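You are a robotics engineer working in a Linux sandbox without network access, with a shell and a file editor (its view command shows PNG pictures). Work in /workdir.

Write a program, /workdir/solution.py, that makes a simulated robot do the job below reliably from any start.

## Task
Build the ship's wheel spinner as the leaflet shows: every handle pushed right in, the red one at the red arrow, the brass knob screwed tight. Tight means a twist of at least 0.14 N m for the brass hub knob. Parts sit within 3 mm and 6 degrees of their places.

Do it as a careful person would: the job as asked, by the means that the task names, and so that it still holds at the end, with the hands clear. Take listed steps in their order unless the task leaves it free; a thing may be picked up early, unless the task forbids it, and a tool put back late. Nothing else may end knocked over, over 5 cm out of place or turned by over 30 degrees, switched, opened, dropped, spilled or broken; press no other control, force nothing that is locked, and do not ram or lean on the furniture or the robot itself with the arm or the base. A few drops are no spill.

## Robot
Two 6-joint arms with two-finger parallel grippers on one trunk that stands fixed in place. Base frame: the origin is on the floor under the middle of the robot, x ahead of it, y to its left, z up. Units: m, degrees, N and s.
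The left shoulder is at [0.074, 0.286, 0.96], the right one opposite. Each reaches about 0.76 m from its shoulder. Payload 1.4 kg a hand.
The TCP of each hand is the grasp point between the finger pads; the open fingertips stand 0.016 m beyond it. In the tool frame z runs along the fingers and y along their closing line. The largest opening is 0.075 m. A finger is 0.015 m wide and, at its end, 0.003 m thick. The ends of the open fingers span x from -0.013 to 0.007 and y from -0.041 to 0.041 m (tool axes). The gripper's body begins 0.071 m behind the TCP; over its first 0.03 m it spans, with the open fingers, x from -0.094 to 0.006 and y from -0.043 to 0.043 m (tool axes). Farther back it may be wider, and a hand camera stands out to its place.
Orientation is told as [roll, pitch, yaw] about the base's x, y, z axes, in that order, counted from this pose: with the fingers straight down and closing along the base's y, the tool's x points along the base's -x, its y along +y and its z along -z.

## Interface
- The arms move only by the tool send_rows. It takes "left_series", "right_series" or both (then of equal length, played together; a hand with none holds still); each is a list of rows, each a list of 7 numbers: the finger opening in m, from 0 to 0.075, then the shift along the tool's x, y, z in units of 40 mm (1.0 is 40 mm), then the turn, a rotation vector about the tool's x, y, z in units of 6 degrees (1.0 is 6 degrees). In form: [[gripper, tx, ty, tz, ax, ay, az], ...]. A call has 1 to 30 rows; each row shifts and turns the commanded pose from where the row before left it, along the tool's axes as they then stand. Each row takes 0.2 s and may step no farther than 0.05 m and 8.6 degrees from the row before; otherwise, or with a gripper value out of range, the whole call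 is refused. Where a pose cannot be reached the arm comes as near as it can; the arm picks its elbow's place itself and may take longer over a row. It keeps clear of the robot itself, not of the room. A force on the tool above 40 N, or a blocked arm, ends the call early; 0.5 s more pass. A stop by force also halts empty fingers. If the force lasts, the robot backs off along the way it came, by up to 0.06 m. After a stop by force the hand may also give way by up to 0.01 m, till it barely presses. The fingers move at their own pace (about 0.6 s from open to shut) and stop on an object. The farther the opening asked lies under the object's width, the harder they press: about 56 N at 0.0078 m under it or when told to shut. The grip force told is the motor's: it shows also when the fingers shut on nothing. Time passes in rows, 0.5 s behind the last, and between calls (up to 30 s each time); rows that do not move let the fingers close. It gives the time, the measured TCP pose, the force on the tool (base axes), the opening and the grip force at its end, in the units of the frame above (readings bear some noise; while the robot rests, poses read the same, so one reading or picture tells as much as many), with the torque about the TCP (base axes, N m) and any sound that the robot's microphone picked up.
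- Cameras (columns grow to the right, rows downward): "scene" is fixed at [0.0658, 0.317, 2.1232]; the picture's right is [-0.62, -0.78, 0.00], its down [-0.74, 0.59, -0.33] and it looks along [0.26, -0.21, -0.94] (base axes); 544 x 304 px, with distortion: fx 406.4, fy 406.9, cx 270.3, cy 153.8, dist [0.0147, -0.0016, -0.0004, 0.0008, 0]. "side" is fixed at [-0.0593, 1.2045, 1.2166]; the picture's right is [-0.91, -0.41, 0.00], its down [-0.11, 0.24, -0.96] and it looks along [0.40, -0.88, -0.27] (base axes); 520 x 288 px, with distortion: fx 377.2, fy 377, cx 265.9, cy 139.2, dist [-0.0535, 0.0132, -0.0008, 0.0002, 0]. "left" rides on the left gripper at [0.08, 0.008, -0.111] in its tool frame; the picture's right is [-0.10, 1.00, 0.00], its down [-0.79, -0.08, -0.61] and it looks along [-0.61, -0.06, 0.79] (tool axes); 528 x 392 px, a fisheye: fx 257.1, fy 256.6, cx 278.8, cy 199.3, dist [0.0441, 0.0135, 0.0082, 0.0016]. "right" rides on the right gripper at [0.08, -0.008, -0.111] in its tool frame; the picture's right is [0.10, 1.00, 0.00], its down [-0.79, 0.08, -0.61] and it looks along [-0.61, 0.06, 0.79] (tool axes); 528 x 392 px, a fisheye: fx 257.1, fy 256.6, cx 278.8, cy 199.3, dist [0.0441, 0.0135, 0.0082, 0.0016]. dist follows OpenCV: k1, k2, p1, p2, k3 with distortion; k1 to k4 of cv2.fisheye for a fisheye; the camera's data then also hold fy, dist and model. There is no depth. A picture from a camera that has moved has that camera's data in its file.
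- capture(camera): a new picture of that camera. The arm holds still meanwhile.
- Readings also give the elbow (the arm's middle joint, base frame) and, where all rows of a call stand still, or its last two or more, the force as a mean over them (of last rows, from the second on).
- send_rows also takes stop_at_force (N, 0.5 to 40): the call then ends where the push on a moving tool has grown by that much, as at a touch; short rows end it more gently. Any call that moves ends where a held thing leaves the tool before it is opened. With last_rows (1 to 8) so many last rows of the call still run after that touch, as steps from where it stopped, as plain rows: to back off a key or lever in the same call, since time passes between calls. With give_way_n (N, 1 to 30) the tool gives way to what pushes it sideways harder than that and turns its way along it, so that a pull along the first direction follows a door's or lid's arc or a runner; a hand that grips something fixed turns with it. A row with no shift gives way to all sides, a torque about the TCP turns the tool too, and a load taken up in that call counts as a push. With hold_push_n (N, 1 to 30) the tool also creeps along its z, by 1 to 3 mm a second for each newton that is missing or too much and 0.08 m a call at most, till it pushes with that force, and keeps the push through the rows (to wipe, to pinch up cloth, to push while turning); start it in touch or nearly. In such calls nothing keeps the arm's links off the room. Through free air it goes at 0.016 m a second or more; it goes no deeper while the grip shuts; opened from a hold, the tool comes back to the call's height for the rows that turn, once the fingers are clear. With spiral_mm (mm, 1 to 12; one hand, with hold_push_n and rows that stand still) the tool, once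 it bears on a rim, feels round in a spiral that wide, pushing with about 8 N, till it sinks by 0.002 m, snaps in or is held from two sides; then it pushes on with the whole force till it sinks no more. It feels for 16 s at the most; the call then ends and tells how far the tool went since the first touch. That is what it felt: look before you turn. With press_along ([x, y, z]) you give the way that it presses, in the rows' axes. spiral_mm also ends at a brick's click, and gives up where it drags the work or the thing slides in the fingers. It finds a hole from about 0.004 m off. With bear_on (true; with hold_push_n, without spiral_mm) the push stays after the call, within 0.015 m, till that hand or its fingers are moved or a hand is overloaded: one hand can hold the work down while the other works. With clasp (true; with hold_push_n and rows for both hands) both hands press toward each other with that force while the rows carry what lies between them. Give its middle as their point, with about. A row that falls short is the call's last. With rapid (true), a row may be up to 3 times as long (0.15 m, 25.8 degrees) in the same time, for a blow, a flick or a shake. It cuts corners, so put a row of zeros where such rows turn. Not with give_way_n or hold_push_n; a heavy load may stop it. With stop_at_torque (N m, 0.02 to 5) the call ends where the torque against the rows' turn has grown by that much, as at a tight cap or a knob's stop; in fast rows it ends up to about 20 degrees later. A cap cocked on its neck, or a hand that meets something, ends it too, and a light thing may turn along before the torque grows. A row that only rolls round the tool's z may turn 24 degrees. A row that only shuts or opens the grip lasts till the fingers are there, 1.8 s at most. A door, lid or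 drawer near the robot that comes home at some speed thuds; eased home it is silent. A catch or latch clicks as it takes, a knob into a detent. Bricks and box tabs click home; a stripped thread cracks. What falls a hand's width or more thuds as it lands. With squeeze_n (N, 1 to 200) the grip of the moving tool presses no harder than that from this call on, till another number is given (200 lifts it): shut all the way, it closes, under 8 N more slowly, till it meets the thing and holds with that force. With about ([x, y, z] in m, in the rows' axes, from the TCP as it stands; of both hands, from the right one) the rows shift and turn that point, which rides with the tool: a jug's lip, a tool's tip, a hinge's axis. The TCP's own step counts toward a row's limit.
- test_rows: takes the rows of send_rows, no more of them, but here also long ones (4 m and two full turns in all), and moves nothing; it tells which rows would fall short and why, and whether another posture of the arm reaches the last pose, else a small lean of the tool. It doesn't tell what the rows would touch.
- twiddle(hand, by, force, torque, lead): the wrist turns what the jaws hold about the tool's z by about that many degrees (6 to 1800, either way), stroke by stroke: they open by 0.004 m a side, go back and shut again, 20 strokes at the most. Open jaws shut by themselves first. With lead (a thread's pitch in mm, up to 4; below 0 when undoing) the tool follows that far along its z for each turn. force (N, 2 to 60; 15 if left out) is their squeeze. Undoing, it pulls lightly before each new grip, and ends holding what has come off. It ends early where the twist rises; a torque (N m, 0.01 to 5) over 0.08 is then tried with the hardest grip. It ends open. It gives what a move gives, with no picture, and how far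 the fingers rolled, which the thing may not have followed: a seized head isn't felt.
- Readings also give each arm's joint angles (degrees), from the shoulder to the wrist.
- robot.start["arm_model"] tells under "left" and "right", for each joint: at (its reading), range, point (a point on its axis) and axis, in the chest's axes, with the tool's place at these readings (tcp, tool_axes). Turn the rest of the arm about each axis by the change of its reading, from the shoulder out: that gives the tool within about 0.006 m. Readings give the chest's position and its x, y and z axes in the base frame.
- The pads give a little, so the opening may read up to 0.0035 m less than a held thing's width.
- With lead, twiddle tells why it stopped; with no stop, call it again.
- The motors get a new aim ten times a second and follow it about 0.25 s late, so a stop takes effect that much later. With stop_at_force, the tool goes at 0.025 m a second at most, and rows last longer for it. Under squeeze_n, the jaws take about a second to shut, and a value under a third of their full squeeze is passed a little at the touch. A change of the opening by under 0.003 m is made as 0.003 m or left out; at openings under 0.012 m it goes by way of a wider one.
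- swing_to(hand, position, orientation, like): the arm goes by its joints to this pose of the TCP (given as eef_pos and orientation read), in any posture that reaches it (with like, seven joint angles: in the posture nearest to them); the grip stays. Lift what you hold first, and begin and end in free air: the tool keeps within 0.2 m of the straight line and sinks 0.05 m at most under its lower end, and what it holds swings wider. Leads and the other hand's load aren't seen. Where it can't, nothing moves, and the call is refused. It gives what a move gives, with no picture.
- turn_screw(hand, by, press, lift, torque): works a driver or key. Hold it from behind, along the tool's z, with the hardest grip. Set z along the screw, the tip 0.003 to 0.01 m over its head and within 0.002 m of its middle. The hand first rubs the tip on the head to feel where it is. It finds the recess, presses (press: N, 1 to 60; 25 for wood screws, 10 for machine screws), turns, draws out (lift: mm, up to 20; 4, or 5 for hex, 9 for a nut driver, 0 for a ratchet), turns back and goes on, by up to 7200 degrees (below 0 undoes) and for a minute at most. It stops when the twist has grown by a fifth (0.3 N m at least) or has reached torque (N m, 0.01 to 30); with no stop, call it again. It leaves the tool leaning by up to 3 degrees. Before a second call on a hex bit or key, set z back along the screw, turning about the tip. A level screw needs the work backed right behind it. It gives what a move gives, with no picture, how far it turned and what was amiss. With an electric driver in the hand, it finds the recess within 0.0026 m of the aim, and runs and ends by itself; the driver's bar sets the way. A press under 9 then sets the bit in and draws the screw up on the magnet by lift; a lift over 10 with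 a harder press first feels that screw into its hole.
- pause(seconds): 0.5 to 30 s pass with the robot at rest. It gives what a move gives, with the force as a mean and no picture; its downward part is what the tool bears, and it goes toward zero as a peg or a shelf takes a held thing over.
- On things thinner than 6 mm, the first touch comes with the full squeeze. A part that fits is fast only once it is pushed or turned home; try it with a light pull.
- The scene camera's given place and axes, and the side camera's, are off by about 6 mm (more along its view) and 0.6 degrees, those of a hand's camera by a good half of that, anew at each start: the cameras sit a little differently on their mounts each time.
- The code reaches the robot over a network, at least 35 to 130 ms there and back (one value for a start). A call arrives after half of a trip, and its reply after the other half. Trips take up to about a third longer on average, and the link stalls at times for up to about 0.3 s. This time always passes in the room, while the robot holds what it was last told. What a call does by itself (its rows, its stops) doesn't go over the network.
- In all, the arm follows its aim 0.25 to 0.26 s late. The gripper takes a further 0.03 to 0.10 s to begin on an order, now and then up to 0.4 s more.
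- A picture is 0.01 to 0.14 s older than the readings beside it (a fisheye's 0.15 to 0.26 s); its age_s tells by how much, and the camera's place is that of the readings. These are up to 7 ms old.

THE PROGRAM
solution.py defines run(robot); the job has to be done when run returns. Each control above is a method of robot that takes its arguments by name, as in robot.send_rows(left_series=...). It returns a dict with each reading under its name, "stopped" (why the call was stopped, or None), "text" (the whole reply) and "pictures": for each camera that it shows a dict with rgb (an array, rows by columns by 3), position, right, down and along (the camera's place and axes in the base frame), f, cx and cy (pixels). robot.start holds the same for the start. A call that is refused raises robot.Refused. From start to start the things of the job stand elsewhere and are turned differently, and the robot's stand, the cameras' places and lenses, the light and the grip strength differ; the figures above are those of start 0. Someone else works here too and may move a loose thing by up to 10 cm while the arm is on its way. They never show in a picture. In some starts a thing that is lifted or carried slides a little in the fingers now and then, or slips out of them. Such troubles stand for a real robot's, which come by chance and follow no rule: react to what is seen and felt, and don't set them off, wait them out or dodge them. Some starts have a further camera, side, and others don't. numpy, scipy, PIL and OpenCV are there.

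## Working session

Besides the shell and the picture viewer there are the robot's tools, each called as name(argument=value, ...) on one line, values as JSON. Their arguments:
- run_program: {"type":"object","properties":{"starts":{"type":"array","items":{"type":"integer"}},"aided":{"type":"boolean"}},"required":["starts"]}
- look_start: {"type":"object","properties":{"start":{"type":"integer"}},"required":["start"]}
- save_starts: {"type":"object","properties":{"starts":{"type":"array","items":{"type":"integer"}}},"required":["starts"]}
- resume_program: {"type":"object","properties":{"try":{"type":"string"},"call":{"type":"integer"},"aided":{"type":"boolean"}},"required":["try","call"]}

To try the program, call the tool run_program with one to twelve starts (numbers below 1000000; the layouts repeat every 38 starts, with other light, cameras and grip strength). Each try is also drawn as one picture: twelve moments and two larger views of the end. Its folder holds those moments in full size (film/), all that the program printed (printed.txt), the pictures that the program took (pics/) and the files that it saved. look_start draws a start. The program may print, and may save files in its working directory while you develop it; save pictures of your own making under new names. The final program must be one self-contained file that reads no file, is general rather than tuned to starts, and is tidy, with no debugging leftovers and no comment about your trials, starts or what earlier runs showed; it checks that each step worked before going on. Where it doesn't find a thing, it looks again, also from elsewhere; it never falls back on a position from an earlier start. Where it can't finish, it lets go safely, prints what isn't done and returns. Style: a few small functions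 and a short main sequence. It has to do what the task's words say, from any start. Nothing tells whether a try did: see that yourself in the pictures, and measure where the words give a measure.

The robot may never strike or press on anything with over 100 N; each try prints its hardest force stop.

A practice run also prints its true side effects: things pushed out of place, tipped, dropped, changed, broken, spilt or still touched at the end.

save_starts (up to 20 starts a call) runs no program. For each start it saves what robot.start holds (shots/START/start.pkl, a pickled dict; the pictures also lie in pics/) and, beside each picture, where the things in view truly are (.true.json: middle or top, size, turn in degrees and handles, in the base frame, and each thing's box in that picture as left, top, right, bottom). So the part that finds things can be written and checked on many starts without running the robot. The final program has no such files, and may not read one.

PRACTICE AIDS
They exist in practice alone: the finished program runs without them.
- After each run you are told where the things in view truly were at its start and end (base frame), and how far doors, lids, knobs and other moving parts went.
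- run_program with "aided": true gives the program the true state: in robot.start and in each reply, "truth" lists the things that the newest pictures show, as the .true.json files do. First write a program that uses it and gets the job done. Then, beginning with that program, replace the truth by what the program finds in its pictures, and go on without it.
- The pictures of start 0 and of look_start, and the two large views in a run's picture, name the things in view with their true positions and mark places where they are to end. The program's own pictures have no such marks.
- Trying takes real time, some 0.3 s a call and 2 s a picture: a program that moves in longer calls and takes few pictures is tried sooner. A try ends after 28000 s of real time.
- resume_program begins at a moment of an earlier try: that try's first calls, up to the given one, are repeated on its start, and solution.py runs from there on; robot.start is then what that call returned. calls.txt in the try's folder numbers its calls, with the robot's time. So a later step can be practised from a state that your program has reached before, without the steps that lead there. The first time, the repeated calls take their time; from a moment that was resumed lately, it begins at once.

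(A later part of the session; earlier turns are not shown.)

View /workdir/v/a.png

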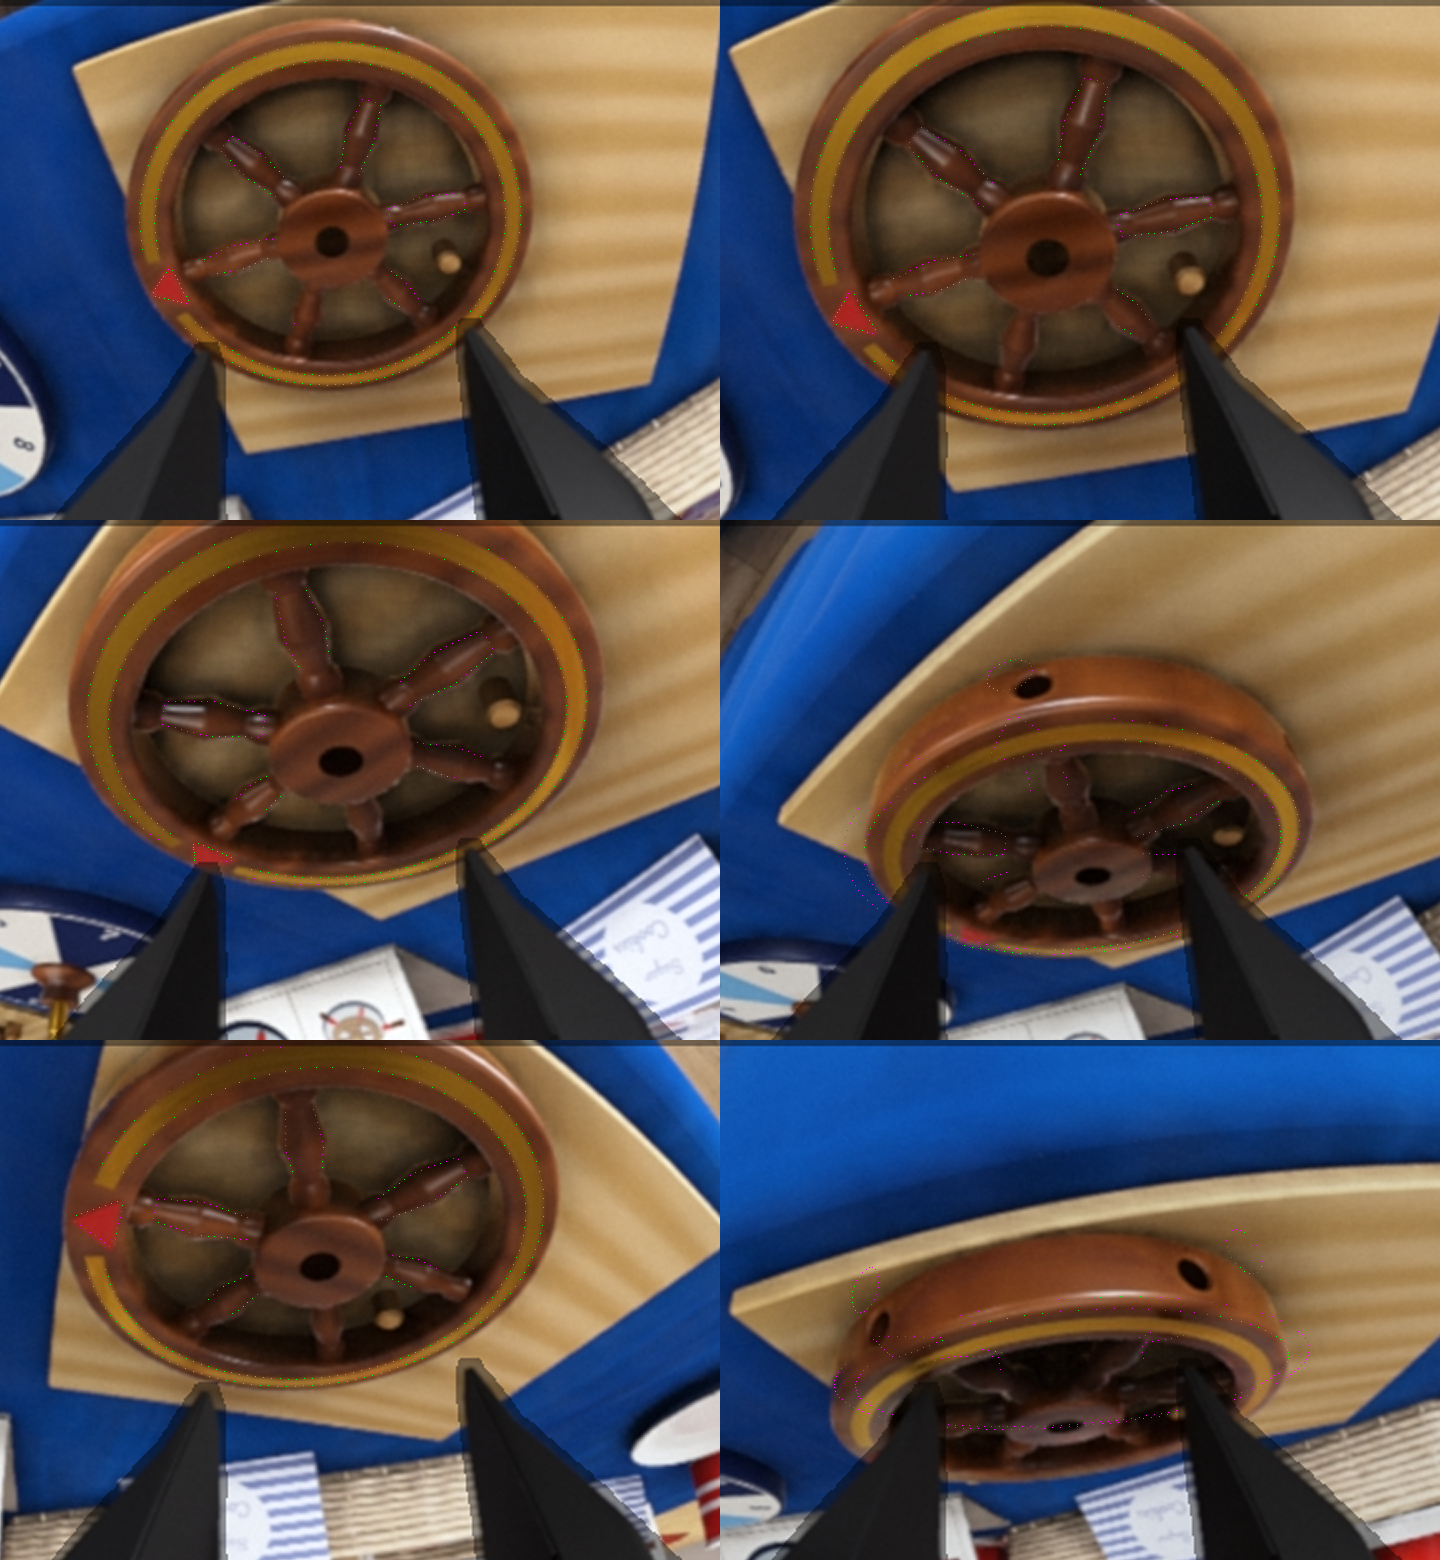

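View /workdir/v/b.png

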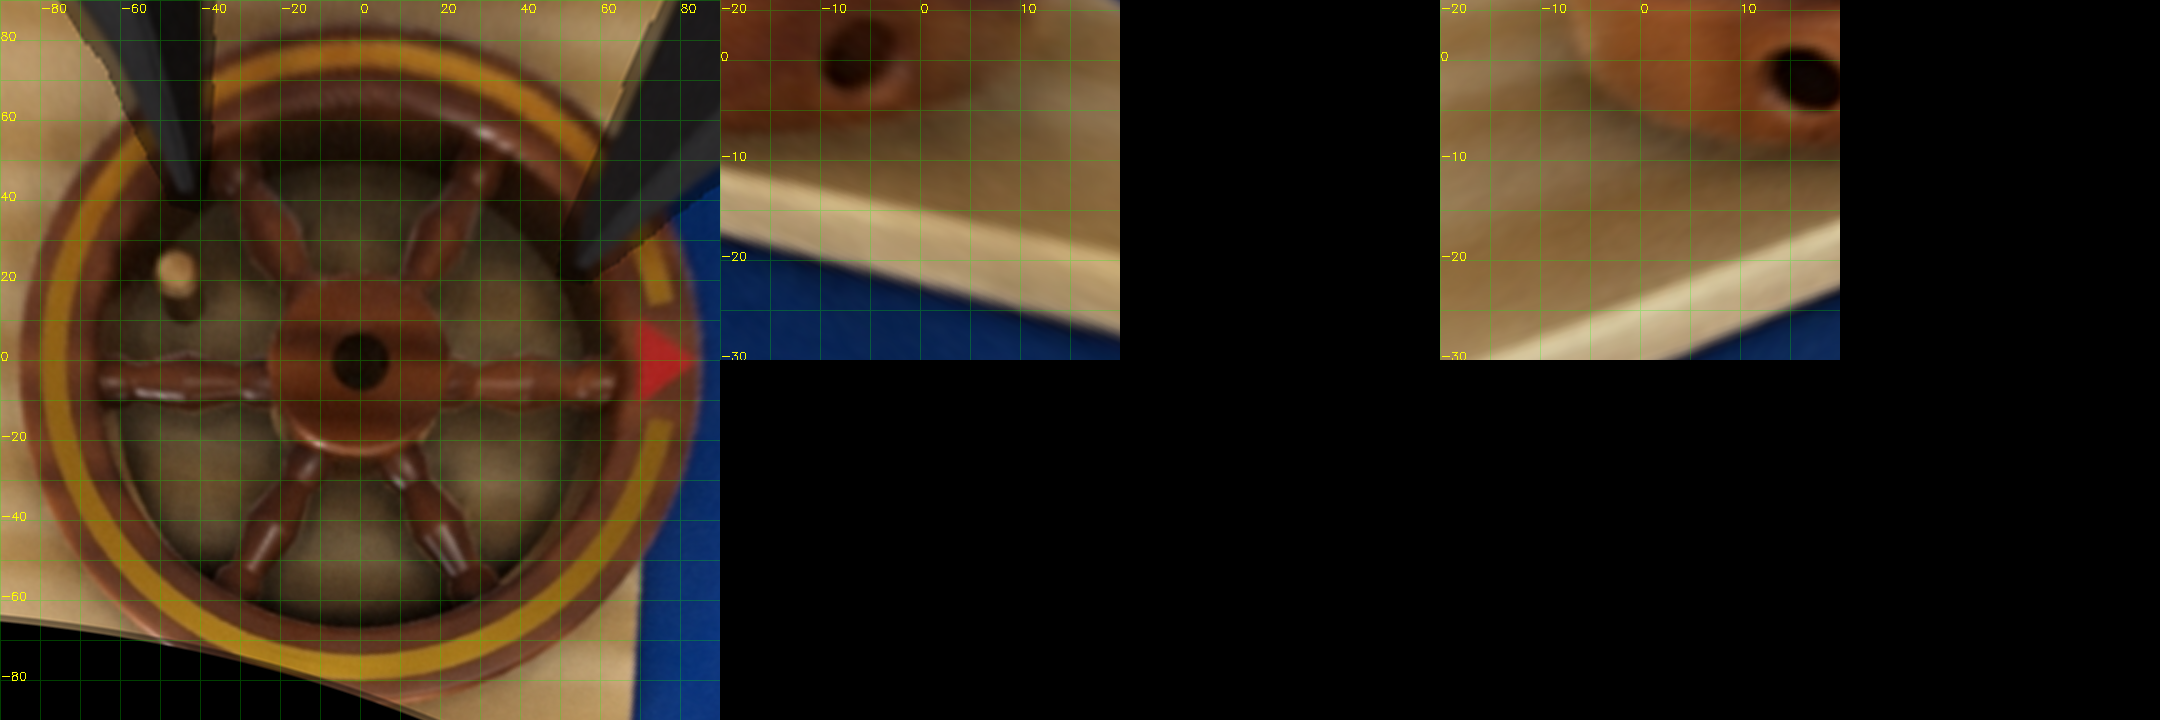

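```bash
cd /workdir && ls && wc -l src/*.py dev.py && cat src/a_geom.py src/b_view.py src/c_fit.py
```

```text
board5.pkl
dev.py
disc5.pkl
mont.py
pics
runs
shots
solution.py
src
start0
t1.py
t2.py
t3.py
t4.py
t5.py
t6.py
t7.py
t8.py
up.py
v
wheel5.pkl
   68 src/a_geom.py
   41 src/b_view.py
  119 src/c_fit.py
  105 src/d_models.py
  103 src/e_search.py
   57 dev.py
  493 total
import cv2
import numpy as np
from scipy.ndimage import gaussian_filter1d, map_coordinates
from scipy.optimize import least_squares
from scipy.spatial.transform import Rotation

X, Y, Z = np.eye(3)
OPEN = 0.075


# ---------------------------------------------------------------- geometry

def pose(position=(0, 0, 0), rotation=np.eye(3)):
    T = np.eye(4)
    T[:3, :3], T[:3, 3] = rotation, position
    return T


def shift(x=0.0, y=0.0, z=0.0):
    return pose((x, y, z))


def turn(axis, degrees):
    return pose(rotation=Rotation.from_rotvec(np.radians(degrees) * np.asarray(axis, float)).as_matrix())


def inv(T):
    return pose(-T[:3, :3].T @ T[:3, 3], T[:3, :3].T)


def apply(T, points):
    return np.asarray(points, float) @ T[:3, :3].T + T[:3, 3]


def rotvec(T):
    return Rotation.from_matrix(T[:3, :3]).as_rotvec()


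def nudge(step):
    return pose(step[:3], Rotation.from_rotvec(step[3:6]).as_matrix())


def unit(v):
    return v / np.maximum(np.linalg.norm(v, axis=-1, keepdims=True), 1e-12)


def wrap(degrees, period=360.0):
    return (degrees + period / 2) % period - period / 2


def azimuth(v):
    return np.degrees(np.arctan2(v[1], v[0]))


def radial(degrees):
    a = np.radians(degrees)
    return np.stack([np.cos(a), np.sin(a), 0 * a], -1)


DOWN = turn(Y, 180)


def tool_pose(position, orientation):
    return pose(position, Rotation.from_euler("xyz", orientation, degrees=True).as_matrix()) @ DOWN


def orientation_of(T):
    return Rotation.from_matrix((T @ DOWN)[:3, :3]).as_euler("xyz", degrees=True)


# ---------------------------------------------------------------- pictures

class View:
    """A picture with its camera, placed in the base frame as the robot reads it."""

    def __init__(self, picture):
        self.rgb = picture["rgb"].astype(np.float32)
        axes = np.column_stack([picture[k] for k in ("right", "down", "along")])
        self.pose = pose(picture["position"], Rotation.from_matrix(axes).as_matrix())
        self.focal = np.array([picture["f"], picture.get("fy", picture["f"])])
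        self.middle = np.array([picture["cx"], picture["cy"]])
        self.dist = np.asarray(picture.get("dist", np.zeros(5)), float)
        self.fisheye = picture.get("model") == "fisheye"
        self.clear = np.ones(self.rgb.shape[:2], np.float32)

    def project(self, points):
        p = apply(inv(self.pose), points)
        if self.fisheye:
            r = np.maximum(np.hypot(p[..., 0], p[..., 1]), 1e-9)
            t = np.minimum(np.arctan2(r, p[..., 2]), 1.5)
            xy = p[..., :2] * (t * np.polyval([*self.dist[3::-1], 1], t * t) / r)[..., None]
        else:
            k1, k2, p1, p2, k3 = self.dist
            x, y = np.moveaxis(p[..., :2] / np.maximum(p[..., 2:], 1e-3), -1, 0)
            r2 = np.minimum(x * x + y * y, 2.0)
            g = 1 + r2 * (k1 + r2 * (k2 + r2 * k3))
            xy = np.stack([x * g + 2 * p1 * x * y + p2 * (r2 + 2 * x * x),
                           y * g + 2 * p2 * x * y + p1 * (r2 + 2 * y * y)], -1)
        return xy * self.focal + self.middle

    def sample(self, image, pixels):
        return map_coordinates(image, [pixels[..., 1], pixels[..., 0]], order=1, cval=0.0)

    def plan(self, centre, half, step):
        """The picture laid onto the centre pose's xy plane, and where that plane is seen."""
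        line = np.arange(-round(half / step), round(half / step) + 1) * step
        x, y = np.meshgrid(line, line)
        pixels = self.project(apply(centre, np.stack([x, y, 0 * x], -1))).astype(np.float32)
        return [cv2.remap(image, pixels, None, cv2.INTER_LINEAR) for image in (self.rgb, self.clear)]


def redness(rgb):
    return rgb[..., 0]


def yellowness(rgb):
    return rgb[..., 1] - rgb[..., 2]


def warmth(rgb):
    return (rgb[..., 0] - rgb[..., 2]) / 2


def brownness(rgb):
    return rgb[..., 0] - 1.3 * rgb[..., 1]


def scarlet(rgb):
    return rgb[..., 0] - 2 * rgb[..., 1]


def brassiness(rgb):
    return (rgb[..., 0] + rgb[..., 1]) / 2 - 2 * rgb[..., 2]


def liveliness(rgb):
    return rgb.max(-1) - rgb.min(-1) / 2


def circle(radius, height=0.0, first=0.0, last=360.0, count=48):
    return radial(np.linspace(first, last, count)) * radius + Z * height


def segment(a, b, count):
    return np.linspace(a, b, count)


def box(low, high):
    return np.stack(np.meshgrid(*zip(low, high)), -1).reshape(-1, 3)


def lathe(profile):
    """Corners of a turned shape about z, from (height, radius) pairs."""
    return np.vstack([circle(r, z, count=37)[:-1] for z, r in profile])


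def outline(view, T, corners, gap=3.0):
    """The silhouette of a convex shape, anticlockwise as seen, with a point every `gap` pixels."""
    rays = unit(corners - apply(inv(T), view.pose[:3, 3]))
    ahead = unit(unit(rays).max(0) + unit(rays).min(0))
    right = unit(np.cross(ahead, np.eye(3)[np.argmin(abs(ahead))]))
    flat = rays @ np.column_stack([right, np.cross(right, ahead)]) / np.maximum(rays @ ahead, 0.02)[:, None]
    order = cv2.convexHull(np.float32(1000 * flat), returnPoints=False).ravel()
    order = np.r_[order, order[0]]
    way = np.r_[0, np.cumsum(np.linalg.norm(np.diff(rays[order], axis=0), axis=1))] * view.focal[0]
    at = np.linspace(0, way[-1], max(int(way[-1] / gap), 12))
    return np.column_stack([np.interp(at, way, c) for c in corners[order].T])


def silhouette(view, T, shapes, margin=0):
    mask = np.zeros(view.clear.shape, np.uint8)
    for corners in shapes:
        pixels = view.project(apply(T, outline(view, T, corners)))
        cv2.fillPoly(mask, [np.round(pixels * 16).astype(np.int32)], 1, shift=4)
    grow = cv2.dilate if margin > 0 else cv2.erode
    return grow(mask, np.ones((2 * abs(margin) + 1,) * 2, np.uint8)).astype(np.float32)


def seek_edges(view, T, lines, span):
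    """For each model point the strongest edge across its line.

    A line is (points, colour measure, mask or None); the measure is higher on its left as seen.
    Returns the points, the edges' pixels, their normals, and which points have an edge.
    """
    offsets = np.arange(-span - 2, span + 2.01, 0.5)
    found = []
    for points, measure, free in lines:
        pixels = view.project(apply(T, points))
        normals = unit(np.gradient(pixels, axis=0))[:, ::-1] * [1, -1]
        across = pixels[:, None] + normals[:, None] * offsets[:, None]
        colours = np.stack([view.sample(view.rgb[..., c], across) for c in range(3)], -1)
        slope = 2 * gaussian_filter1d(measure(colours), 1.5, axis=1, order=1, mode="nearest")
        peak = np.argmax((slope * (1 - 0.4 * (offsets / span) ** 2))[:, 4:-4], axis=1) + 4
        rows = np.arange(len(peak))
        a, b, c = (slope[rows, peak + k] for k in (-1, 0, 1))
        offset = offsets[peak] + 0.5 * np.clip(0.5 * (a - c) / np.minimum(a - 2 * b + c, -1e-6), -2, 2)
        edges = pixels + normals * offset[:, None]
        clear = view.clear if free is None else view.clear * free
        seen = view.sample(clear, pixels) > 0.99
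        good = (b > 2.5) & (b > 0.95 * np.maximum(a, c)) & (view.sample(view.clear, edges) > 0.99)
        found.append((points[seen], edges[seen], normals[seen], good[seen]))
    return [np.concatenate(part) for part in zip(*found)]


def fit(view, guess, model, slack, spans=(8, 4, 2, 2)):
    """Moves a model onto the picture's edges.

    `slack` is how far the guess may be off along and about its own axes (m and degrees).
    Returns the pose and the share of the model's visible edge points that agree with it.
    """
    slack = np.r_[slack[:3], np.radians(slack[3:])]
    step, share = np.zeros(6), 0.0
    for span in spans:
        points, edges, normals, good = seek_edges(view, guess @ nudge(step), model(view, guess @ nudge(step)), span)
        if good.sum() < 10:
            return guess, 0.0

        def misses(s):
            return np.sum((view.project(apply(guess @ nudge(s), points)) - edges) * normals, axis=1)

        for _ in range(6):
            miss = misses(step)
            slopes = np.column_stack([(misses(step + 1e-5 * e) - miss) / 1e-5 for e in np.eye(6)])
            weight = good / (1 + (miss / max(span / 4, 0.5)) ** 2) ** 1.5
            step = step - np.linalg.solve(slopes.T * weight @ slopes + np.diag(slack ** -2),
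                                          slopes.T * weight @ miss + step / slack ** 2)
        share = np.sum(good & (abs(misses(step)) < 0.8)) / max(len(good), 20)
    return guess @ nudge(step), share
```

```bash
cd /workdir && cat src/d_models.py src/e_search.py dev.py
```

```text
# ---------------------------------------------------------------- the parts

TABLE = 0.76
DISC_TOP, BOARD_TOP = TABLE + 0.016, TABLE + 0.009
WHEEL_THICK, WHEEL_TOP = 0.022, 0.046       # the top of the mounted wheel, over the disc
STUD_TOP = 0.059
RIM_IN, RIM_OUT = 0.066, 0.086
CRADLE = 0.019                              # a handle's axis over its board
COLLAR, PEG_TIP = 0.016, 0.031              # along a handle, from its middle

BOARD = box((-0.12, -0.135, -0.009), (0.12, 0.135, 0))
POST = [lathe([(0, 0.0265), (0.012, 0.015)]), lathe([(0.012, 0.015), (0.024, 0.016)]),
        lathe([(0.024, 0.007), (STUD_TOP, 0.005)])]
KNOB = lathe([(0, 0.0095), (0.004, 0.016), (0.0175, 0.016), (0.022, 0.011), (0.025, 0.003)])
BULB, NECK, PEG = (apply(turn(Y, 90), lathe(profile)) for profile in (
    [(-0.031, 0.005), (-0.024, 0.009), (-0.007, 0.0083), (0.0085, 0.0052)],
    [(0.0085, 0.0052), (0.012, 0.0075), (COLLAR, 0.0075)],
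    [(COLLAR, 0.005), (0.030, 0.005), (PEG_TIP, 0.004)]))
RIM_PROFILE = [(0, RIM_OUT - 0.003), (-0.003, RIM_OUT), (-0.019, RIM_OUT), (-WHEEL_THICK, RIM_OUT - 0.003)]
HUB = lathe([(0, 0.022), (-WHEEL_THICK, 0.022)])
SPOKES = [apply(turn(Z, a) @ shift(z=-WHEEL_THICK / 2) @ turn(Y, 90),
                lathe([(0.026, 0.0037), (0.043, 0.0057), (0.058, 0.0037)])) for a in range(0, 360, 60)]
RIM = [np.vstack([circle(r, z, a, a + 20, 3) for r in (RIM_IN, RIM_OUT) for z in (0, -WHEEL_THICK)])
       for a in range(0, 360, 20)]
ARROW = np.array([(0.069, -0.0105, 0), (0.084, 0, 0), (0.069, 0.0105, 0)])

# A finger in the tool's axes: at each z, the x of its slanted edge and its thickness.
FINGER_Z = np.array([-62, -41, -25, -13, -1, 5, 12, 16]) / 1000
FINGER_BACK = np.array([-58, -43, -33, -25.7, -18.1, -13.3, -7.3, -3]) / 1000
FINGER_THICK = np.array([27, 19.4, 12.7, 7.7, 5.5, 4.4, 3.1, 2.5]) / 1000


def finger_edge(z, side, opening, outer):
    x = np.full(len(z), 0.006) if outer else np.interp(z, FINGER_Z, FINGER_BACK)
    return np.column_stack([x, side * (opening / 2 + outer * np.interp(z, FINGER_Z, FINGER_THICK)), z])


def gripper_shapes(opening):
    shapes = [box((-0.094, -0.06, -0.105), (0.008, 0.06, -0.061))]
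    for side in (1, -1):
        for z in (FINGER_Z[:4], FINGER_Z[3:]):
            outer = finger_edge(z, side, opening, True)
            inner = outer * [1, 0, 1] + [0, side * opening / 2, 0]
            shapes.append(np.vstack([outer, inner, finger_edge(z, side, opening, False)]))
    return shapes


def wheel_shapes():
    return RIM + SPOKES + [HUB]


def fingers_model(view, T):
    lines = []
    for side in (1, -1):
        lines.append((finger_edge(np.linspace(0.011, -0.03, 24), side, OPEN, False)[::-side], liveliness, None))
        lines.append((finger_edge(np.linspace(0.012, -0.04, 36), side, OPEN, True)[::side], liveliness, None))
    return lines


def base_model(view, T):
    """The dial's white border and the edges of its eight fields."""
    free = 1 - silhouette(view, T, POST, 2)
    lines = [(circle(0.109, count=140), redness, free)]
    for k in range(8):
        lines.append((segment(0.032 * radial(45 * k), 0.102 * radial(45 * k), 24)[::1 if k % 2 else -1], redness, free))
    return lines


def board_model(view, T):
    return [(outline(view, T, BOARD, 4), warmth, None)]


def wheel_outline_model(view, T):
    return [(outline(view, T, lathe(RIM_PROFILE), 4), brownness, None)]


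def hole_edge(angle):
    around = np.linspace(2 * np.pi, 0, 25)
    return apply(turn(Z, angle), np.column_stack(
        [np.full(25, RIM_OUT), 0.0054 * np.cos(around), 0.0054 * np.sin(around) - WHEEL_THICK / 2]))


def wheel_model(view, T):
    """The brass inlay, the arrow, the spokes and the holes that face the camera."""
    lines = [(circle(0.080, 0, 16, 344, 110), yellowness, None),
             (circle(0.0735, 0, 344, 16, 110), yellowness, None)]
    lines += [(segment(ARROW[k - 1], ARROW[k], 10)[1:-1], scarlet, None) for k in range(3)]
    free = 1 - silhouette(view, T, RIM + [HUB, lathe([(0, 0.017), (0.035, 0.017)])], 2)
    lines += [(outline(view, T, spoke), brownness, free) for spoke in SPOKES]
    eye = apply(inv(T), view.pose[:3, 3])
    for angle in range(0, 360, 60):
        if unit(eye - RIM_OUT * radial(angle)) @ radial(angle) > 0.45:
            lines.append((hole_edge(angle), redness, None))
    return lines


def handle_model(view, T):
    bulb, neck = (1 - silhouette(view, T, [shape], 1) for shape in (BULB, NECK))
    return [(outline(view, T, BULB, 2), brownness, neck), (outline(view, T, NECK, 2), brownness, bulb)]


def knob_model(view, T):
    return [(outline(view, T, KNOB, 2), brassiness, None)]


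# ---------------------------------------------------------------- searching

def ratio(rgb, a, b):
    return np.log((rgb[..., a] + 8) / (rgb[..., b] + 8))


def match(image, seen, template, weight):
    """Normalised correlation of a template with the seen part of an image, lower where little is seen."""
    def over(a, b):
        return cv2.filter2D(np.float64(a), -1, np.float64(b), borderType=cv2.BORDER_CONSTANT)

    count = np.maximum(over(seen, weight), 1e-6)
    mean_i, mean_t = over(seen * image, weight) / count, over(seen, weight * template) / count
    spread_i = over(seen * image ** 2, weight) / count - mean_i ** 2
    spread_t = over(seen, weight * template ** 2) / count - mean_t ** 2
    both = over(seen * image, weight * template) / count - mean_i * mean_t
    return both / np.sqrt((np.abs(spread_i) + 0.004) * (np.abs(spread_t) + 1e-3)) * np.sqrt(count / weight.sum())


def search(view, near, reach, pattern, count=1):
    """The best places for a pattern within `reach` of a pose, in that pose's plane: (score, pose) pairs."""
    measure, draw, size, step, yaws = pattern
    rgb, seen = view.plan(near, reach + size, step)
    image = measure(rgb)
    line = np.arange(-round(size / step), round(size / step) + 1) * step
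    grid = np.stack([*np.meshgrid(line, line), np.zeros((len(line),) * 2)], -1)
    scores = np.array([match(image, seen, *draw(*np.moveaxis(apply(turn(Z, -yaw), grid), -1, 0)[:2])) for yaw in yaws])
    rows, columns = (np.indices(image.shape) - len(image) // 2) * step
    best = np.where(np.hypot(rows, columns) <= reach, scores.max(0), -1)
    found = []
    for _ in range(count):
        at = np.unravel_index(np.argmax(best), best.shape)
        found.append((best[at], near @ shift(columns[at], rows[at]) @ turn(Z, yaws[np.argmax(scores[:, at[0], at[1]])])))
        best[np.hypot(rows - rows[at], columns - columns[at]) < size * 0.6] = -1
    return found


def draw_base(x, y):
    r, field = np.hypot(x, y), (np.degrees(np.arctan2(y, x)) // 45 % 4).astype(int)
    return np.where(r < 0.109, np.array([0.5, 1, 0.1, 1])[field], 0.05), (r > 0.035) & (r < 0.13)


def draw_board(x, y):
    beyond = np.maximum(abs(x) - 0.12, abs(y) - 0.135)
    return 1.0 * (beyond < 0), abs(beyond) < 0.03


def draw_wheel(x, y):
    r = np.hypot(x, y)
    aside = r * abs(np.sin(np.radians(wrap(np.degrees(np.arctan2(y, x)), 60))))
    return np.where((r > RIM_IN) & (r < RIM_OUT), 0.8, 1.0 * ((r < 0.024) | (aside < 0.005) & (r < RIM_OUT))), r < 0.105


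def draw_handle(x, y):
    radius = np.interp(x, [-0.033, -0.024, -0.007, 0.0085, 0.012, 0.017], [0.005, 0.009, 0.0083, 0.0055, 0.0075, 0.0075],
                       left=0, right=0)
    return 1.0 * (abs(y) < radius), (abs(y) < 0.016) & (abs(x + 0.007) < 0.033)


def draw_knob(x, y):
    return 1.0 * (np.hypot(x, y) < 0.018), np.hypot(x, y) < 0.032


def brown_part(rgb):
    return np.clip((ratio(rgb, 0, 1) - 0.25) / 0.4, 0, 1)


def brass_part(rgb):
    return np.clip((ratio(rgb, 1, 2) - 0.6) / 0.6, 0, 1)


BASE_PATTERN = lambda rgb: rgb[..., 0] / 200, draw_base, 0.13, 0.004, range(0, 180, 10)
BOARD_PATTERN = lambda rgb: np.clip(ratio(rgb, 0, 2) + 0.8, 0, 1), draw_board, 0.2, 0.006, range(-30, 31, 6)
WHEEL_PATTERN = brown_part, draw_wheel, 0.105, 0.003, range(0, 60, 6)
HANDLE_PATTERN = brown_part, draw_handle, 0.044, 0.002, range(0, 360, 15)
KNOB_PATTERN = brass_part, draw_knob, 0.032, 0.002, [0]
LOOSE = [0.015, 0.015, 0.015, 5, 5, 8]


def find_base(view, near, reach):
    score, T = search(view, near, reach, BASE_PATTERN)[0]
    return fit(view, T, base_model, LOOSE, (12, 8, 4, 2, 2))


def find_board(view, near, reach):
    score, T = search(view, near, reach, BOARD_PATTERN)[0]
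    return fit(view, T, board_model, LOOSE, (16, 10, 5, 2, 2))


def turned_to_arrow(view, T):
    spots = np.array([apply(turn(Z, a), box((0.071, -0.003, 0), (0.077, 0.003, 0))) for a in range(0, 360, 60)])
    pixels = view.project(apply(T, spots))
    red = np.mean(view.sample(ratio(view.rgb, 0, 1) * view.clear, pixels), axis=1)
    return T @ turn(Z, 60 * np.argmax(red)), red


def find_wheel(view, near, reach):
    score, T = search(view, near, reach, WHEEL_PATTERN)[0]
    T, _ = fit(view, T, wheel_outline_model, [0.015, 0.015, 0.015, 3, 3, 0.1], (12, 6, 3))
    T, red = turned_to_arrow(view, T)
    return fit(view, T, wheel_model, LOOSE, (5, 4, 3, 2, 2))
import pickle, glob, json, sys
for f in sorted(glob.glob('/workdir/src/[a-e]_*.py')): exec(open(f).read())
np.set_printoptions(precision=4,suppress=True,linewidth=160)
def loadpic(path):
    d=json.load(open(path[:-4]+'.json')); d['rgb']=cv2.imread(path)[...,::-1].copy(); return d
def draw(view,pts_list,s=3,crop=None,colors=None,flip=False):
    im=cv2.resize(view.rgb[...,::-1].astype(np.uint8),None,fx=s,fy=s,interpolation=cv2.INTER_CUBIC)
    for i,uv in enumerate(pts_list):
        c=(colors or [(0,255,0),(255,0,255),(0,255,255),(255,255,0)])[i%4]
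        for u in uv:
            if np.all(np.abs(u)<5000): cv2.circle(im,(int(round((u[0]+.5)*s-.5)),int(round((u[1]+.5)*s-.5))),1 if s>=3 else 0,c,-1)
    if crop is not None:
        x0,y0,x1,y1=[int(v)*s for v in crop]
        im=cv2.copyMakeBorder(im,200*s,200*s,200*s,200*s,0)[y0+200*s:y1+200*s,x0+200*s:x1+200*s]
    return im[::-1,::-1] if flip else im
def grid(ims,cols,path='v/a.png'):
    ims=list(ims)
    h=max(i.shape[0] for i in ims); w=max(i.shape[1] for i in ims)
    ims=[cv2.copyMakeBorder(np.ascontiguousarray(i),0,h-i.shape[0],0,w-i.shape[1],0) for i in ims]
    while len(ims)%cols: ims.append(np.zeros_like(ims[0]))
    cv2.imwrite(path,np.vstack([np.hstack(ims[i:i+cols]) for i in range(0,len(ims),cols)]))
def rect(v,T,xr,yr,ppm=12,gridmm=5):
    xs=np.arange(xr[0],xr[1],1/ppm)/1000; ys=np.arange(yr[1],yr[0],-1/ppm)/1000
    x,y=np.meshgrid(xs,ys); px=v.project(apply(T,np.stack([x,y,0*x],-1))).astype(np.float32)
    im=np.clip(cv2.remap(v.rgb,px,None,cv2.INTER_CUBIC)[...,::-1],0,255).astype(np.uint8).copy()
    if gridmm:
      ov=im.copy()
      for g in range(-300,300,gridmm):
        u=int(round((g-xr[0])*ppm)); w=int(round((yr[1]-g)*ppm))
        cv2.line(ov,(u,0),(u,9999),(0,255,0),1); cv2.line(ov,(0,w),(9999,w),(0,255,0),1)
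      im=cv2.addWeighted(im,.75,ov,.25,0)
      for g in range(-300,300,gridmm*2):
        u=int(round((g-xr[0])*ppm)); w=int(round((yr[1]-g)*ppm))
        cv2.putText(im,str(g),(u,12),0,.4,(0,255,255),1); cv2.putText(im,str(g),(0,w),0,.4,(0,255,255),1)
    return im
def facing(v,T):
    c=apply(inv(T),v.pose[:3,3]); return T@turn(Z,azimuth(c)+90)@turn(X,90)
def overlay(v,T,model,s=3,crop=None,flip=False):
    p,e,n,g=seek_edges(v,T,model(v,T),2)
    uv=v.project(apply(T,p)); m=g&(abs(np.sum((uv-e)*n,1))<.8)
    return draw(v,[uv[m],uv[~m]],s,crop,flip=flip)
def nominal(h):
    s=1 if h=='left' else -1
    R=np.column_stack([[-.0975*s,.9952,0],[-.786,-.0775*s,-.6134],[-.6105,-.0595*s,.7898]])
    return pose((.0805,.008*s,-.1107),Rotation.from_matrix(R).as_matrix())
def calib(pic,h):
    v=View(pic); v.pose=nominal(h)
    R=[fit(v,shift(*d),fingers_model,[.005]*3+[.3]*3,(10,6,3,2)) for d in [(0,0,0),(.003,0,-.004),(-.003,0,.004),(0,.003,0),(0,-.003,0)]]
    T,q=max(R,key=lambda r:r[1])
    return inv(T)@v.pose,q
def handview(pic,h,mount,w=.075):
    v=View(pic); tool=v.pose@inv(nominal(h)); v.pose=tool@mount
    v.clear=1-silhouette(v,tool,gripper_shapes(w),3)
    yy,xx=np.indices(v.clear.shape); v.clear[np.hypot(xx-v.middle[0],yy-v.middle[1])>300]=0
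    v.clear[:3]=0;v.clear[-3:]=0;v.clear[:,:3]=0;v.clear[:,-3:]=0
    return v
def desc(T): return f"{T[:3,3]*1e3} tilt {np.degrees(np.cross(Z,T[:3,2]))[:2].round(1)} yaw {azimuth(T[:3,0]):.1f}"
```

```bash
cd /workdir && cat solution.py; cat mont.py; ls runs; ls shots/0 shots/0/pics; cat shots/0/pics/000_scene.true.json | head -c 5000
```

```text
import numpy as np, pickle, time
def run(robot):
    log=[]
    def go(h,p,o,cams):
        try:
            r=robot.swing_to(hand=h,position=list(p),orientation=list(o))
        except robot.Refused as e:
            print('refused',p,o,e); return
        if cams: r=robot.pause(seconds=.5)
        for c in cams:
            r=robot.capture(camera=c); log.append(r)
    L=['left'];R=['right']
    go('left',[.58,.13,.9],[0,-45,0],[])
    for w in (.075,.05,.03,.015,0):
        r=robot.send_rows(left_series=[[w,0,0,0,0,0,0]]*3,right_series=[[w,0,0,0,0,0,0]]*3)
        log.append(robot.capture(camera='left')); log.append(robot.capture(camera='right'))
    r=robot.send_rows(left_series=[[.075,0,0,0,0,0,0]]*3,right_series=[[.03,0,0,0,0,0,0]]*3)
    go('right',[.40,-.08,.90],[0,0,0],[])
    go('left',[.36,.08,.91],[0,-50,-80],L)
    go('right',[.38,-.1,.90],[0,0,90],L)
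    pickle.dump(log,open('log.pkl','wb'))
import sys, cv2, numpy as np
# mont.py out cols scale [crop x0,y0,x1,y1 or -] files...
out,cols,s,crop=sys.argv[1],int(sys.argv[2]),float(sys.argv[3]),sys.argv[4]
ims=[]
for f in sys.argv[5:]:
    im=cv2.imread(f)
    if crop!='-':
        x0,y0,x1,y1=map(int,crop.split(',')); im=im[y0:y1,x0:x1]
    im=cv2.resize(im,None,fx=s,fy=s,interpolation=cv2.INTER_CUBIC if s>=1 else cv2.INTER_AREA)
    cv2.putText(im,f.split('/')[-1][:-4],(3,14),0,.5,(0,255,255),1)
    ims.append(im)
h=max(i.shape[0] for i in ims); w=max(i.shape[1] for i in ims)
ims=[cv2.copyMakeBorder(i,0,h-i.shape[0],0,w-i.shape[1],0) for i in ims]
while len(ims)%cols: ims.append(np.zeros_like(ims[0]))
cv2.imwrite(out,np.vstack([np.hstack(ims[i:i+cols]) for i in range(0,len(ims),cols)]))
003_start3
004_start0
005_start0
006_start0
shots/0:
pics
start.pkl

shots/0/pics:
000_left.json
000_left.png
000_left.true.json
000_right.json
000_right.png
000_right.true.json
000_scene.json
000_scene.png
000_scene.true.json
000_side.json
000_side.png
000_side.true.json
{"time_s": 0.0, "things": [{"name": "numbered spinner base", "centre": [0.515, 0.097, 0.797], "size": [0.224, 0.224, 0.075], "yaw": -84.0, "tilt": 0, "foot_top_z": [0.76, 0.835], "box": [205, 120, 269, 181]}, {"name": "ship wheel", "centre": [0.475, 0.397, 0.78], "size": [0.172, 0.172, 0.022], "yaw": -86.0, "tilt": 0, "foot_top_z": [0.769, 0.791], "box": [146, 184, 199, 237]}, {"name": "wheel handle", "centre": [0.432, -0.152, 0.788], "size": [0.018, 0.018, 0.062], "yaw": 172.0, "tilt": 90, "foot_top_z": [0.779, 0.797], "box": [305, 118, 314, 127]}, {"name": "wheel handle", "centre": [0.432, -0.277, 0.788], "size": [0.018, 0.018, 0.062], "yaw": 172.0, "tilt": 90, "foot_top_z": [0.779, 0.797]}, {"name": "wheel handle", "centre":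 [0.49, -0.152, 0.788], "size": [0.018, 0.018, 0.062], "yaw": 172.0, "tilt": 90, "foot_top_z": [0.779, 0.797]}, {"name": "red wheel handle", "centre": [0.49, -0.277, 0.788], "size": [0.018, 0.018, 0.062], "yaw": 172.0, "tilt": 90, "foot_top_z": [0.779, 0.797], "box": [315, 88, 330, 99]}, {"name": "wheel handle", "centre": [0.548, -0.152, 0.788], "size": [0.018, 0.018, 0.062], "yaw": 172.0, "tilt": 90, "foot_top_z": [0.779, 0.797], "box": [279, 95, 294, 107]}, {"name": "wheel handle", "centre": [0.548, -0.277, 0.788], "size": [0.018, 0.018, 0.062], "yaw": 172.0, "tilt": 90, "foot_top_z": [0.779, 0.797], "box": [305, 77, 318, 88]}, {"name": "brass hub knob", "centre": [0.625, -0.181, 0.781], "size": [0.032, 0.032, 0.025], "yaw": -116.0, "tilt": 0, "foot_top_z": [0.769, 0.794], "box": [274, 79, 283, 88]}, {"name": "handle board", "centre": [0.512, -0.215, 0.773], "size": [0.27, 0.24, 0.027], "yaw": -90.0, "tilt": 0, "foot_top_z": [0.76, 0.787], "box": [257, 60, 343, 140]}]}
```

View /workdir/start0/pics/000_scene.png

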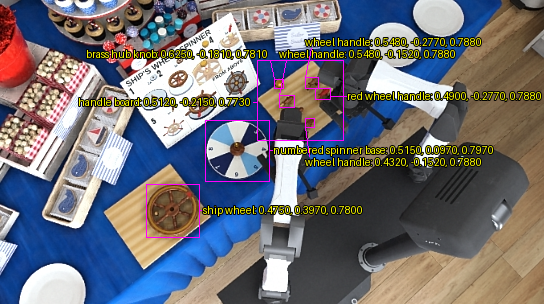

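View /workdir/start0/pics/000_side.png

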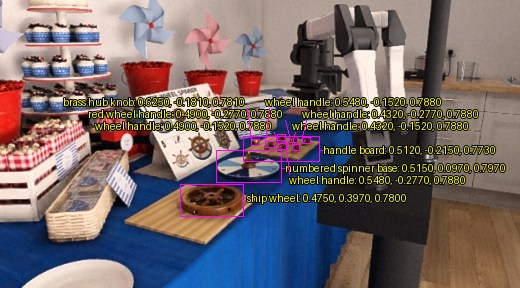

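```bash
cd /workdir && ls runs/004_start0/pics runs/005_start0/pics runs/006_start0/pics | grep png | tr '\n' ' '; python3 mont.py v/a.png 3 1 - $(ls runs/005_start0/pics/*.png | awk 'NR%3==0' | head -12)
```

```text
000_left.png 000_right.png 000_scene.png 000_side.png 023_right.png 026_right.png 029_right.png 033_right.png 036_right.png 045_left.png 049_left.png 052_left.png 056_left.png 059_left.png 060_scene.png 000_left.png 000_right.png 000_scene.png 000_side.png 003_left.png 006_left.png 010_left.png 013_left.png 017_left.png 020_left.png 023_left.png 027_left.png 030_left.png 034_left.png 037_left.png 040_left.png 044_left.png 047_left.png 052_right.png 055_right.png 059_right.png 062_right.png 065_right.png 070_right.png 073_right.png 000_left.png 000_right.png 000_scene.png 000_side.png 003_left.png 004_right.png 006_left.png 007_right.png 010_left.png 011_right.png 013_left.png 014_right.png 016_left.png 017_right.png 023_left.png 027_left.png 
```

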